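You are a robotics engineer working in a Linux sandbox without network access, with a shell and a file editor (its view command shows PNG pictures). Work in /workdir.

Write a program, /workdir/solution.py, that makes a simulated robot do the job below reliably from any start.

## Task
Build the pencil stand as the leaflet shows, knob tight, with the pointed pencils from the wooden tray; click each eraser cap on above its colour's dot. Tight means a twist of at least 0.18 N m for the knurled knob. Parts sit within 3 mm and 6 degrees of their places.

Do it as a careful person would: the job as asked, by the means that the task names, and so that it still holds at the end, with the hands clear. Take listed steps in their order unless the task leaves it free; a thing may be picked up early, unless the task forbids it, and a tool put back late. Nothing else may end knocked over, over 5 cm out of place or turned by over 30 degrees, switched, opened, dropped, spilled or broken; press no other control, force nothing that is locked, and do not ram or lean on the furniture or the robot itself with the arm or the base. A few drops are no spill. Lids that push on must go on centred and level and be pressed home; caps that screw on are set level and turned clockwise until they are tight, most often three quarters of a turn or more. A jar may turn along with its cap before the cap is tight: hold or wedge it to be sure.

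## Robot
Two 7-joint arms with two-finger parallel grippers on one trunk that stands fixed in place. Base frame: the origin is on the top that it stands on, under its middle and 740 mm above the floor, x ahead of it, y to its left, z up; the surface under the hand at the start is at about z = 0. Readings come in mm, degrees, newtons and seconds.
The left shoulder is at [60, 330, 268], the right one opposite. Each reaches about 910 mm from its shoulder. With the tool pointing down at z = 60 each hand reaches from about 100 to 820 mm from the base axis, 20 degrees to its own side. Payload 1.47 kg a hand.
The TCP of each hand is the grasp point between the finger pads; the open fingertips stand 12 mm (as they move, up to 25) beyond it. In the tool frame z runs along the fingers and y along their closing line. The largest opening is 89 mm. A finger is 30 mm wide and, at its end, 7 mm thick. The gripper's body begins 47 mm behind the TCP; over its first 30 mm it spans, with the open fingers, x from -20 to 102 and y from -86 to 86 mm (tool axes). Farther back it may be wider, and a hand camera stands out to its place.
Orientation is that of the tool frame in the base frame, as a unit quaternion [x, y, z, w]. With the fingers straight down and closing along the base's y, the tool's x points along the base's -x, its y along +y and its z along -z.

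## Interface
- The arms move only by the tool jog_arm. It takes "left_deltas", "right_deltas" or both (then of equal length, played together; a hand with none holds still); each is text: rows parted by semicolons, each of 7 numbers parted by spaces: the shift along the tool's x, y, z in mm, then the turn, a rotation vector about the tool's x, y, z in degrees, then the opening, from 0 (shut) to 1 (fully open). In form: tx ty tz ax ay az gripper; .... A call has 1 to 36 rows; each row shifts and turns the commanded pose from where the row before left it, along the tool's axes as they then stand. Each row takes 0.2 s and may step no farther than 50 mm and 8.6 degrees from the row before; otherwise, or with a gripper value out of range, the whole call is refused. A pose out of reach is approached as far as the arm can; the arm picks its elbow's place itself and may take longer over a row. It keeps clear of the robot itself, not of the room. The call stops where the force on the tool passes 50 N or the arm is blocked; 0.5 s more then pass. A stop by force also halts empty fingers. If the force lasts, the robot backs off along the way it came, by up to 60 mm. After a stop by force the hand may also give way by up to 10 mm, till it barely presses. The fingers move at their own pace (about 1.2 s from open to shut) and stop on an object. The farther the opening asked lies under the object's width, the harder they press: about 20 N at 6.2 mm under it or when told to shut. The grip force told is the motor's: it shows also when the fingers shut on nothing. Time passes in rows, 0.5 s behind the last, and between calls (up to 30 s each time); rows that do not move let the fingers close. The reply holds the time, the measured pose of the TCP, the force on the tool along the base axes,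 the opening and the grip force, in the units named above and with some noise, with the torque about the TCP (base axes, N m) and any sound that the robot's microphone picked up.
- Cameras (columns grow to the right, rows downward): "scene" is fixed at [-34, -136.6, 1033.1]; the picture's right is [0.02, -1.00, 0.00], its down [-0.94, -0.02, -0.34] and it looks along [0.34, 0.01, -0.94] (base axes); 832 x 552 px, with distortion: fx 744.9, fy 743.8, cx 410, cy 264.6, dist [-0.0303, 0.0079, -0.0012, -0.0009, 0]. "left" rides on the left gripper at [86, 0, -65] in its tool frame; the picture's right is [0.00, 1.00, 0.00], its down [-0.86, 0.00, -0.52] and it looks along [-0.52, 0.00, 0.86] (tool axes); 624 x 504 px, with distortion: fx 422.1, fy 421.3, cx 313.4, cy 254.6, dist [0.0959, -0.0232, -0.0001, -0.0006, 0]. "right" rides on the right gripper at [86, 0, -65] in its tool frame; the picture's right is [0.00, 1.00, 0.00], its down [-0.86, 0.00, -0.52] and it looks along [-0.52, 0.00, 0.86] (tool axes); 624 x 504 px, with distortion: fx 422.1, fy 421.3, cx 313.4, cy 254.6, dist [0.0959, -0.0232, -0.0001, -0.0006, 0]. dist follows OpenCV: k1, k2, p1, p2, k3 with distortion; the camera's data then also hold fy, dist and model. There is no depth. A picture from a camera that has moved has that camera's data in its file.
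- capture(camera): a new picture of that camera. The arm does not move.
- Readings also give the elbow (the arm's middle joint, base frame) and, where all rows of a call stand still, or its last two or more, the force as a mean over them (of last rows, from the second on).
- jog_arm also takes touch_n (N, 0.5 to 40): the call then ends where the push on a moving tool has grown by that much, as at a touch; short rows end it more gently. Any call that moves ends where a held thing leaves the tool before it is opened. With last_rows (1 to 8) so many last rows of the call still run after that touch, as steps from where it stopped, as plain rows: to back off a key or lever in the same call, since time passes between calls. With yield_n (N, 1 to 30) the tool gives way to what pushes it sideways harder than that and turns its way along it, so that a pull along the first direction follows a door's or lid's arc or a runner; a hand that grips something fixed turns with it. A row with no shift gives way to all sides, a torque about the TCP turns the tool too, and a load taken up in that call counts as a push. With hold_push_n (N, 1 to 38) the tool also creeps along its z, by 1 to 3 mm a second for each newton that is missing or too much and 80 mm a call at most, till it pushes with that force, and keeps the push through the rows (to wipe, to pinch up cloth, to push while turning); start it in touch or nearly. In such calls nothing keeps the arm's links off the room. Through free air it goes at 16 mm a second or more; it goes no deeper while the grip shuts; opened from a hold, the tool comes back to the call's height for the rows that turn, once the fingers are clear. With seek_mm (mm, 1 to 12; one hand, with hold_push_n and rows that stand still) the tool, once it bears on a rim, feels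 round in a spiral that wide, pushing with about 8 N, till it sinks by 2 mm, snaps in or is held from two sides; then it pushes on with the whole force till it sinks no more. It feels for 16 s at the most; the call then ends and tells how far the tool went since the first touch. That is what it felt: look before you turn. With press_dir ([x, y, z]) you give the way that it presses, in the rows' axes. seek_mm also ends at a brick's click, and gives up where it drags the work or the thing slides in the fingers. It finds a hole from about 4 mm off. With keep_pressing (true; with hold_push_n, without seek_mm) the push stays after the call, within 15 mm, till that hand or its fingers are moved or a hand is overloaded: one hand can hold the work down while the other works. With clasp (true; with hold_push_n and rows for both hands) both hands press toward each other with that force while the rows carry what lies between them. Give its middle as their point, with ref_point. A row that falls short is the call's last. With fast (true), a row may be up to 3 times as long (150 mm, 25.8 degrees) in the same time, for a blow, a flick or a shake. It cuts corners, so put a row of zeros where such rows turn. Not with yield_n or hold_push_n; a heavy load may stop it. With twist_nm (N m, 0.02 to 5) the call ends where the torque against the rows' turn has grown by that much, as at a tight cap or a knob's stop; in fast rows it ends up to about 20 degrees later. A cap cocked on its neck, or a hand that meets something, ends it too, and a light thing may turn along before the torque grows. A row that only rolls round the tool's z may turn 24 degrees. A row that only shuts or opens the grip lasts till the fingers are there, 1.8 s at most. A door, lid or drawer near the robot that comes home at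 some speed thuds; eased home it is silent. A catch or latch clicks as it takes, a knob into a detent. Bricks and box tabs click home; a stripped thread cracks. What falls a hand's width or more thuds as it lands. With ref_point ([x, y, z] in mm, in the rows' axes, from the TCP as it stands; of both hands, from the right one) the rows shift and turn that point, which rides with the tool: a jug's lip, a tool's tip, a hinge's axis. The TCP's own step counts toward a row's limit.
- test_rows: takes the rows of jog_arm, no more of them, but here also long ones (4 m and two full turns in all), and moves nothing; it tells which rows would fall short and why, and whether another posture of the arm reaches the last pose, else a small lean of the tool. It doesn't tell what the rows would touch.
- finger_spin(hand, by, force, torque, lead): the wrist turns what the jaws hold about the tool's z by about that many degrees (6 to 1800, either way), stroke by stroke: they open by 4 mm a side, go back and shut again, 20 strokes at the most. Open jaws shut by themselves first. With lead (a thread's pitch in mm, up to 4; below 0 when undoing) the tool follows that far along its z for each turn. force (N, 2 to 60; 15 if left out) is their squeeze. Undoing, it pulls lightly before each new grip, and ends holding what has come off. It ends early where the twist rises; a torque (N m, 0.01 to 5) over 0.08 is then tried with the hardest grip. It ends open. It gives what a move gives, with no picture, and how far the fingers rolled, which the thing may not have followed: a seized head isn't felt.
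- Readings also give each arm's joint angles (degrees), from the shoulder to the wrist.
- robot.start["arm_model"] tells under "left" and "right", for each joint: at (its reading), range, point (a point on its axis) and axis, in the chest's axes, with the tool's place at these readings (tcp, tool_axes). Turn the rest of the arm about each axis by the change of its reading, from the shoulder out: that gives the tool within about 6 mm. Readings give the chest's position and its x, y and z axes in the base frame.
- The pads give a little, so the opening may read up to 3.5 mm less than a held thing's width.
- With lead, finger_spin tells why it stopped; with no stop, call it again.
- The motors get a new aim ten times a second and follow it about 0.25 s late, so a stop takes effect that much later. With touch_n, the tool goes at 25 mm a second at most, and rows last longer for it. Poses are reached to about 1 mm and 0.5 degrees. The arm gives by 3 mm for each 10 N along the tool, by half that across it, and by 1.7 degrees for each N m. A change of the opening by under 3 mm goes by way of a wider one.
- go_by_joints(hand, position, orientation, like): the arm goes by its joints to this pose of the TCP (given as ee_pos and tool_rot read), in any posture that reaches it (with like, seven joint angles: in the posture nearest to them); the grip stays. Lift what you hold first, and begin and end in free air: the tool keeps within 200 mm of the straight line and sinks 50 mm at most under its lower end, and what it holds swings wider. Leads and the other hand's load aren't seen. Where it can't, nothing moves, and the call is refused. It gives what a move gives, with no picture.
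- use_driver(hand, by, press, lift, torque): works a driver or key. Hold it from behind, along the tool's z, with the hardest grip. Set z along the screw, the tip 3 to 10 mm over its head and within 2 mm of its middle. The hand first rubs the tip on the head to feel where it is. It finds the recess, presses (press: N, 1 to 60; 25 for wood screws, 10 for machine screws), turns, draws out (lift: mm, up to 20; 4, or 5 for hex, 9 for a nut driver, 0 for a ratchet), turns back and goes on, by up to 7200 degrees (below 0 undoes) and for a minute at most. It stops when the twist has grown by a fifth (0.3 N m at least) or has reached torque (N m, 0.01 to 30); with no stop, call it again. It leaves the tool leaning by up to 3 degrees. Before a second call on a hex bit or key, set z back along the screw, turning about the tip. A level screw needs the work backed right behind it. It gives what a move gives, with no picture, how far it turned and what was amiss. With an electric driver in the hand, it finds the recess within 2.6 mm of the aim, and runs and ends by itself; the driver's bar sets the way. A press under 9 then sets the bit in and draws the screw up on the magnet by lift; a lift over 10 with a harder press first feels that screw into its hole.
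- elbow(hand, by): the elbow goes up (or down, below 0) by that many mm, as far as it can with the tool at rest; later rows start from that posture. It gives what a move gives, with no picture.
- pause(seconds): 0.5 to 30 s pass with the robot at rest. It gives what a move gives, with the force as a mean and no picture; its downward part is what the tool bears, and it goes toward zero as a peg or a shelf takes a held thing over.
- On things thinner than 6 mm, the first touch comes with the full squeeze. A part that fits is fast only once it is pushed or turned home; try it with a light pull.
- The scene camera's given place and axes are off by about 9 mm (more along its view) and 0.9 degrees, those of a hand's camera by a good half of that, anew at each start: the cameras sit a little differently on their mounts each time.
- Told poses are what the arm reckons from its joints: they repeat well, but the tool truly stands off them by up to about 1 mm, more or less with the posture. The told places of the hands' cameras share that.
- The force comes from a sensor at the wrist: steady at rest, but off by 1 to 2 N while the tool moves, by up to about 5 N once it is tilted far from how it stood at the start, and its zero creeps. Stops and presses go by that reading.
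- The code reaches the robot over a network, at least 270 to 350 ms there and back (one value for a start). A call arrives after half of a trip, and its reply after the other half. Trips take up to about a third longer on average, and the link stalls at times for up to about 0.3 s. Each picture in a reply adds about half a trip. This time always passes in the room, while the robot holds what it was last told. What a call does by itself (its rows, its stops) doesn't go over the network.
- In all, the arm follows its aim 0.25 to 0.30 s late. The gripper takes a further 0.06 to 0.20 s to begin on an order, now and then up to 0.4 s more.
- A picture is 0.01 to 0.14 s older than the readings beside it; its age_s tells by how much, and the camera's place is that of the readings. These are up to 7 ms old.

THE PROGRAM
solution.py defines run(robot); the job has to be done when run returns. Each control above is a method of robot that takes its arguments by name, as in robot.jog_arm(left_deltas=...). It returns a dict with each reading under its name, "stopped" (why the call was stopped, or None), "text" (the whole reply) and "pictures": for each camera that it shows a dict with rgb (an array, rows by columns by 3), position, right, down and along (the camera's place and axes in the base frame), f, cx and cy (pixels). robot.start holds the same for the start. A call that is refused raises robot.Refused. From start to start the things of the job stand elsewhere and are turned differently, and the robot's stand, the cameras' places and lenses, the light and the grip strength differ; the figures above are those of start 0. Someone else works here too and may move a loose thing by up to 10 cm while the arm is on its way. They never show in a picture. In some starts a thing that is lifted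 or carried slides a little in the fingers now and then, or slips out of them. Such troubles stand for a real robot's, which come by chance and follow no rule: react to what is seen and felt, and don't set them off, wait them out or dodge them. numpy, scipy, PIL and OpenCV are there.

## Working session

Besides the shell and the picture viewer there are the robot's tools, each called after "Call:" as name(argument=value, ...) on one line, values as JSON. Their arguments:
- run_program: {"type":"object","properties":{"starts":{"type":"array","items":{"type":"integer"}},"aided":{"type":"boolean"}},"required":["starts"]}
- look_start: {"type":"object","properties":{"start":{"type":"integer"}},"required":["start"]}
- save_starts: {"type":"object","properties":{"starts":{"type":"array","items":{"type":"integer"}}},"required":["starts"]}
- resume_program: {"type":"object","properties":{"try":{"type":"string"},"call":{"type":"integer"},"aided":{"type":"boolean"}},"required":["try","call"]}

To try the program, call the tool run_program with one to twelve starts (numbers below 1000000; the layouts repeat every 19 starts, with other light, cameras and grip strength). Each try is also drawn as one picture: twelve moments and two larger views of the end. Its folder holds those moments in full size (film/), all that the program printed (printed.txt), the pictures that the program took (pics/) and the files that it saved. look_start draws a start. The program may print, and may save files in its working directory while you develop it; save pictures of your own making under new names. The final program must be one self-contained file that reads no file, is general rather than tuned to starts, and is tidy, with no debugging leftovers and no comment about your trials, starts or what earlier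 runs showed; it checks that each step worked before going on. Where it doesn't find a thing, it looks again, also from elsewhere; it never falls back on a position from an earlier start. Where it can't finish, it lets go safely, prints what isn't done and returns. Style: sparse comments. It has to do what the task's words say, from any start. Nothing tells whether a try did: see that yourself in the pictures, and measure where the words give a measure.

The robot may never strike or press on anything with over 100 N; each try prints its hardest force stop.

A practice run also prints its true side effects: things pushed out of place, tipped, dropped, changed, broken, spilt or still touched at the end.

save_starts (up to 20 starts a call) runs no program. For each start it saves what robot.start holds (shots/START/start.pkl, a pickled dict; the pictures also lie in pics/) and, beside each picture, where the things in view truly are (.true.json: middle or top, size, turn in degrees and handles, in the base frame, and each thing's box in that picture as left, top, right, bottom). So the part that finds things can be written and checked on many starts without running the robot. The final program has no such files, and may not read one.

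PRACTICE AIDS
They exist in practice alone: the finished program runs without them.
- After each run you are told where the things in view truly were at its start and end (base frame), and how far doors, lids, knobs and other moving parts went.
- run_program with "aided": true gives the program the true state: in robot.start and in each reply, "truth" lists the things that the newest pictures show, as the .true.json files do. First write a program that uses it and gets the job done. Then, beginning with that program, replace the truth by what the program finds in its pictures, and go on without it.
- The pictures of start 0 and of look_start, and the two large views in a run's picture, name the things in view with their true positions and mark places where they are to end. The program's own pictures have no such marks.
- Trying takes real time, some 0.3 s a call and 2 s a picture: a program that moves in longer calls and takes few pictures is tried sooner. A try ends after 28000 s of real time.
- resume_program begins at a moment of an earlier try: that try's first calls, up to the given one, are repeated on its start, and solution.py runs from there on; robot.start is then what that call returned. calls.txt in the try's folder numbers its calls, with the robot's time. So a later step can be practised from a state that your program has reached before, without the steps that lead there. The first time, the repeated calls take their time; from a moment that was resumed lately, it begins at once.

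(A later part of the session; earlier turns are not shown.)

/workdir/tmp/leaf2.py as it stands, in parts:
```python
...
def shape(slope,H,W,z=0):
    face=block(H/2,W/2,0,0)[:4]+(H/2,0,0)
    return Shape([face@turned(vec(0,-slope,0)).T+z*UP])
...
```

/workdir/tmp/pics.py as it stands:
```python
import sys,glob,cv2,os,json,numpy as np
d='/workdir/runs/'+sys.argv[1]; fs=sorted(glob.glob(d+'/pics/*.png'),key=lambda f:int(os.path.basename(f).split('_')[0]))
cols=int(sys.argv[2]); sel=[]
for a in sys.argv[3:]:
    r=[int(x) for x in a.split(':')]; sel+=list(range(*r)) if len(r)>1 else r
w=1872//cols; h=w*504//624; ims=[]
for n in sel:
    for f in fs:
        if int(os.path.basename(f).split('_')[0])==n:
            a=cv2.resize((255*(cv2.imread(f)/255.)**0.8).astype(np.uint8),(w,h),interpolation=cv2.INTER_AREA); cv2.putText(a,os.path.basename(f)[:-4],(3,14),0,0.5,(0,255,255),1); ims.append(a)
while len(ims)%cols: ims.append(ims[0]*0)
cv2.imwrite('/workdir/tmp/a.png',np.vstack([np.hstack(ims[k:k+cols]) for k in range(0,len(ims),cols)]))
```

View /workdir/tmp/a.png

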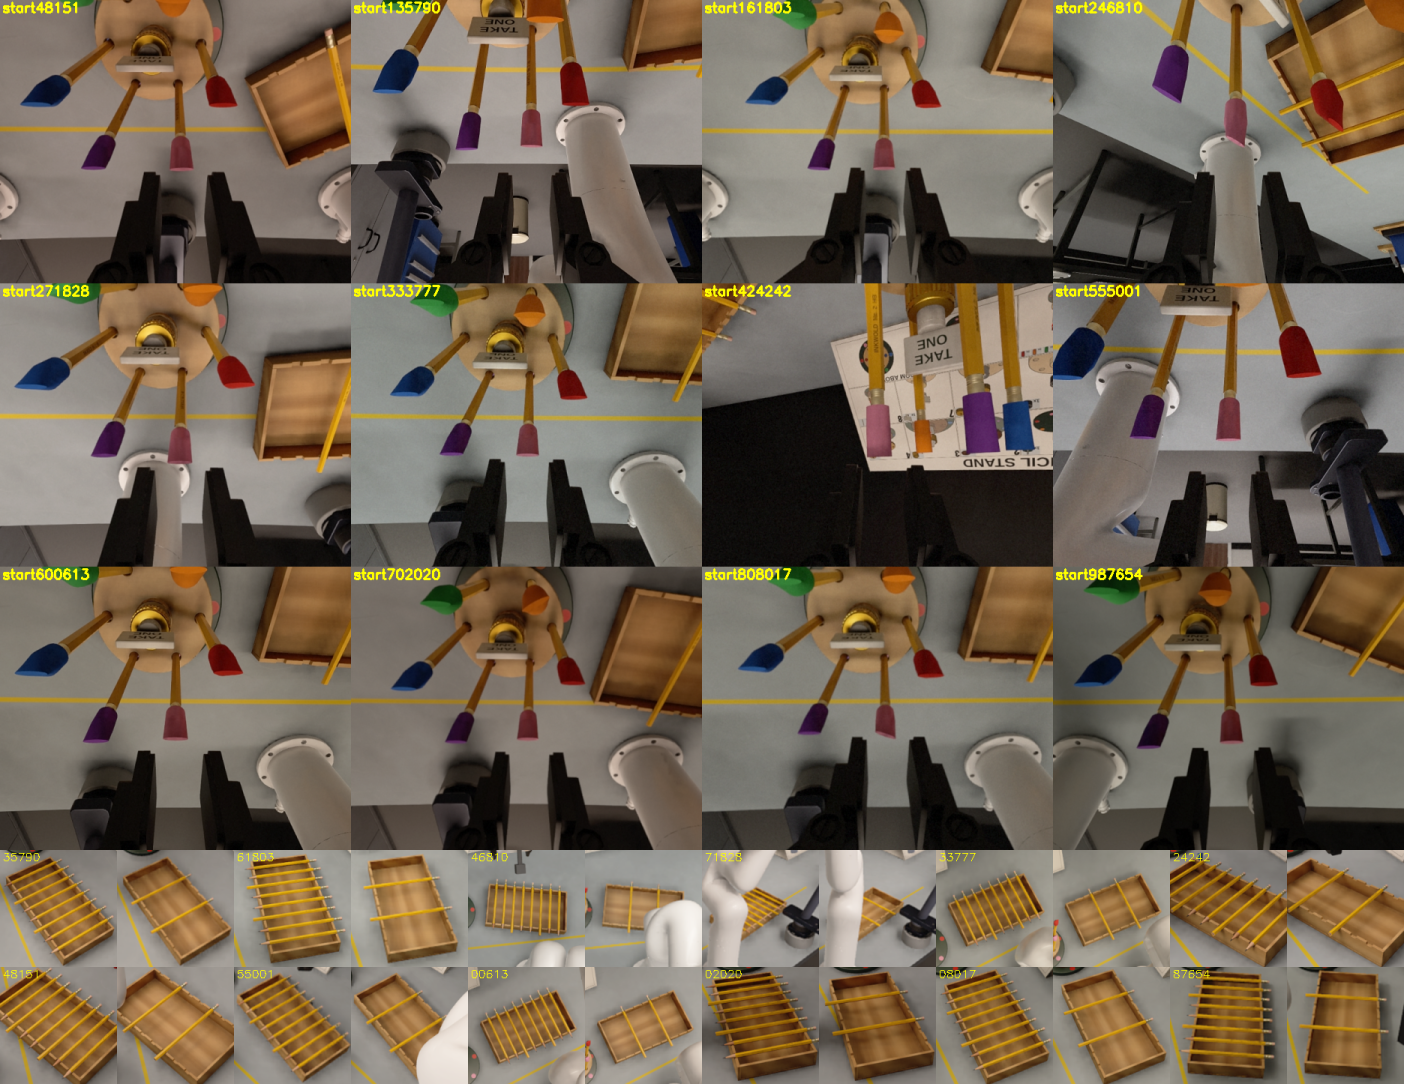

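View /workdir/tmp/c.png

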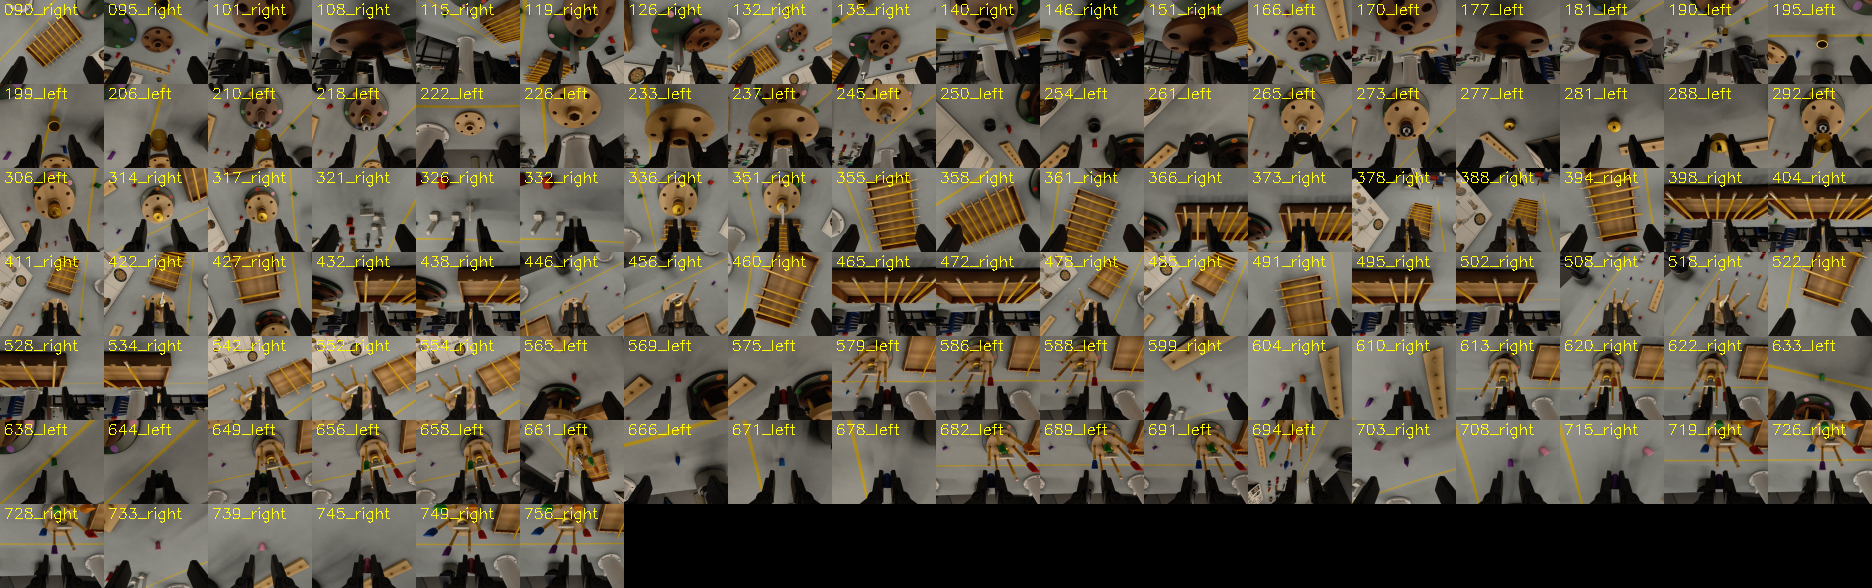

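```bash
cd /workdir && export OMP_NUM_THREADS=1; python3 tmp/pics.py 072_start555001 20 85:900; python3 -c "
import cv2,numpy as np,glob
s=cv2.imread('tmp/a.png'); ims=[]
for r in ('424242','246810','555001','135790'):
    a=cv2.imread(sorted(glob.glob('runs/072_start%s/film/*.png'%r))[-1]); h=cv2.cvtColor(a,cv2.COLOR_BGR2HSV)
    m=((h[...,0]>125)&(h[...,0]<150)&(h[...,1]>110)&(h[...,2]>40)); ys,xs=np.nonzero(m); x,y=(int(np.median(xs)),int(np.median(ys))) if len(xs) else (a.shape[1]//2,a.shape[0]//2)
    b=cv2.copyMakeBorder(a,80,120,100,100,0)[y+20:y+160,x:x+200]; b=cv2.resize((255*(b/255.)**.7).astype(np.uint8),(s.shape[1]//4,325),interpolation=cv2.INTER_CUBIC); cv2.putText(b,r,(3,16),0,.6,(0,255,255),2); ims.append(b)
cv2.imwrite('tmp/a.png',np.vstack([np.hstack(ims),s]))"
```

```text
(no output)
```

View /workdir/tmp/a.png

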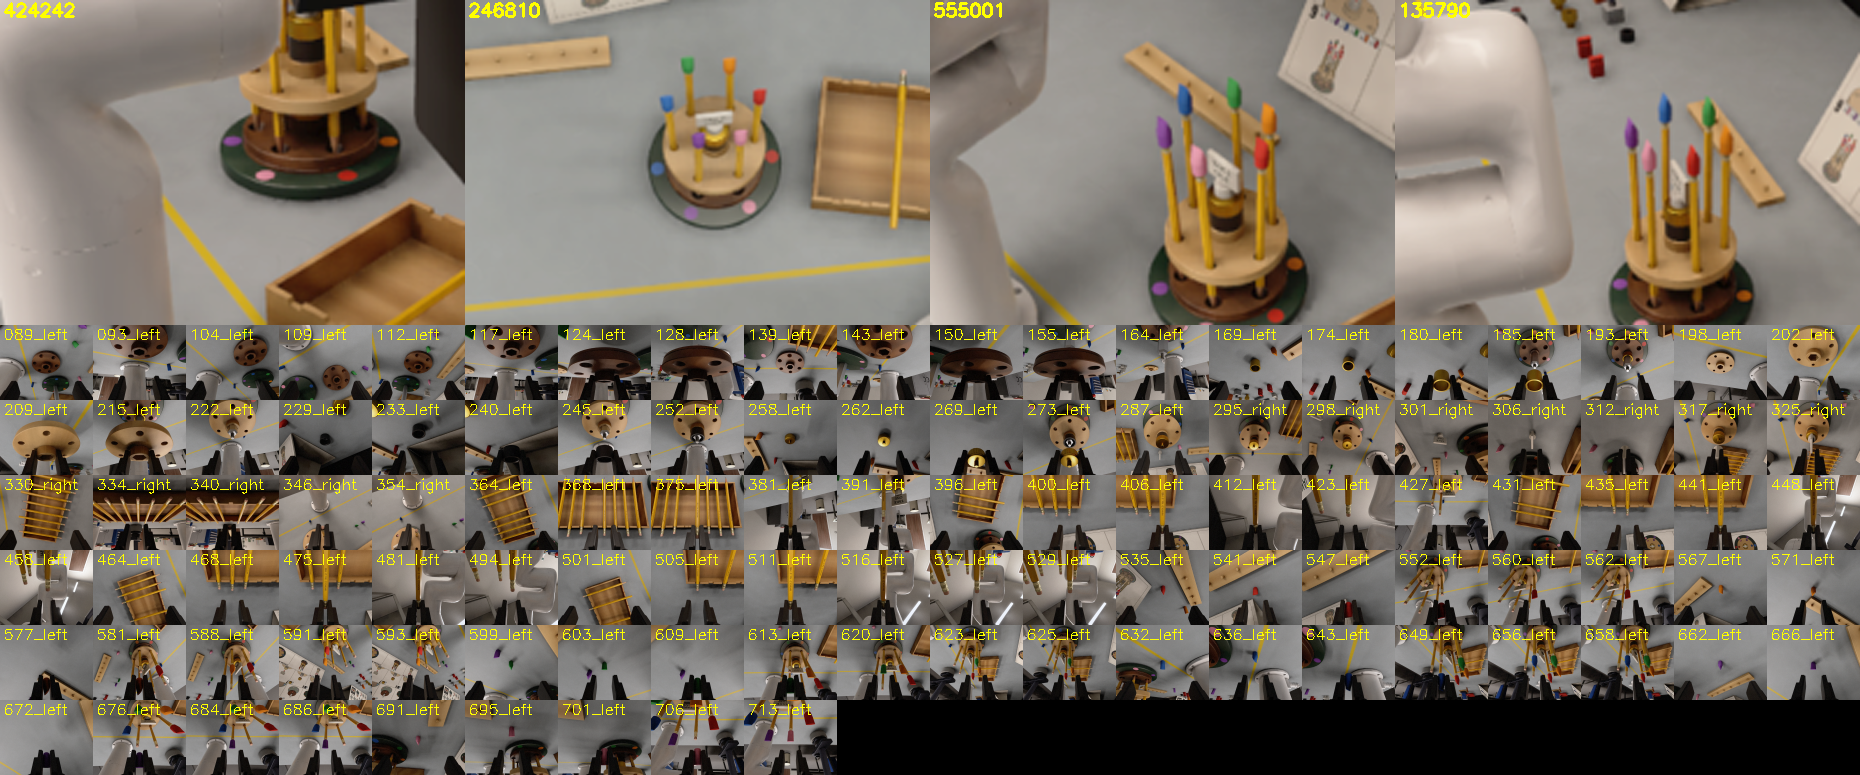

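```bash
cd /workdir && n=$(ls runs/072_start424242/pics/*.png | xargs -n1 basename | cut -d_ -f1 | sort -n | tail -9 | sed 's/^0*//' | tr '\n' ' '); OMP_NUM_THREADS=1 python3 tmp/pics.py 072_start424242 9 $n; md5sum solution.py
```

```text
25c7ba10995dd7d95220c0046a7fa988  solution.py
```

View /workdir/tmp/a.png

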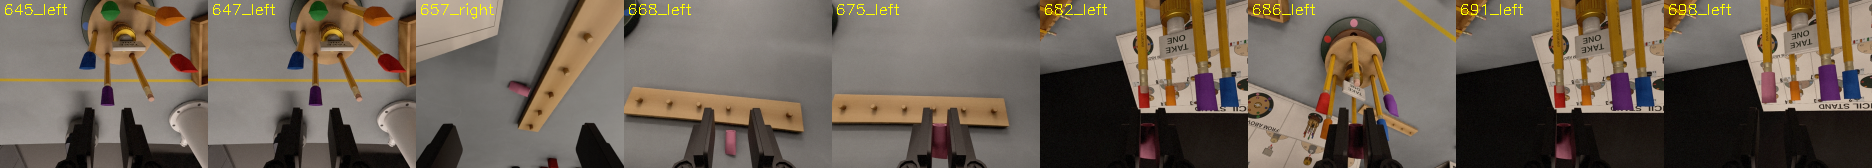

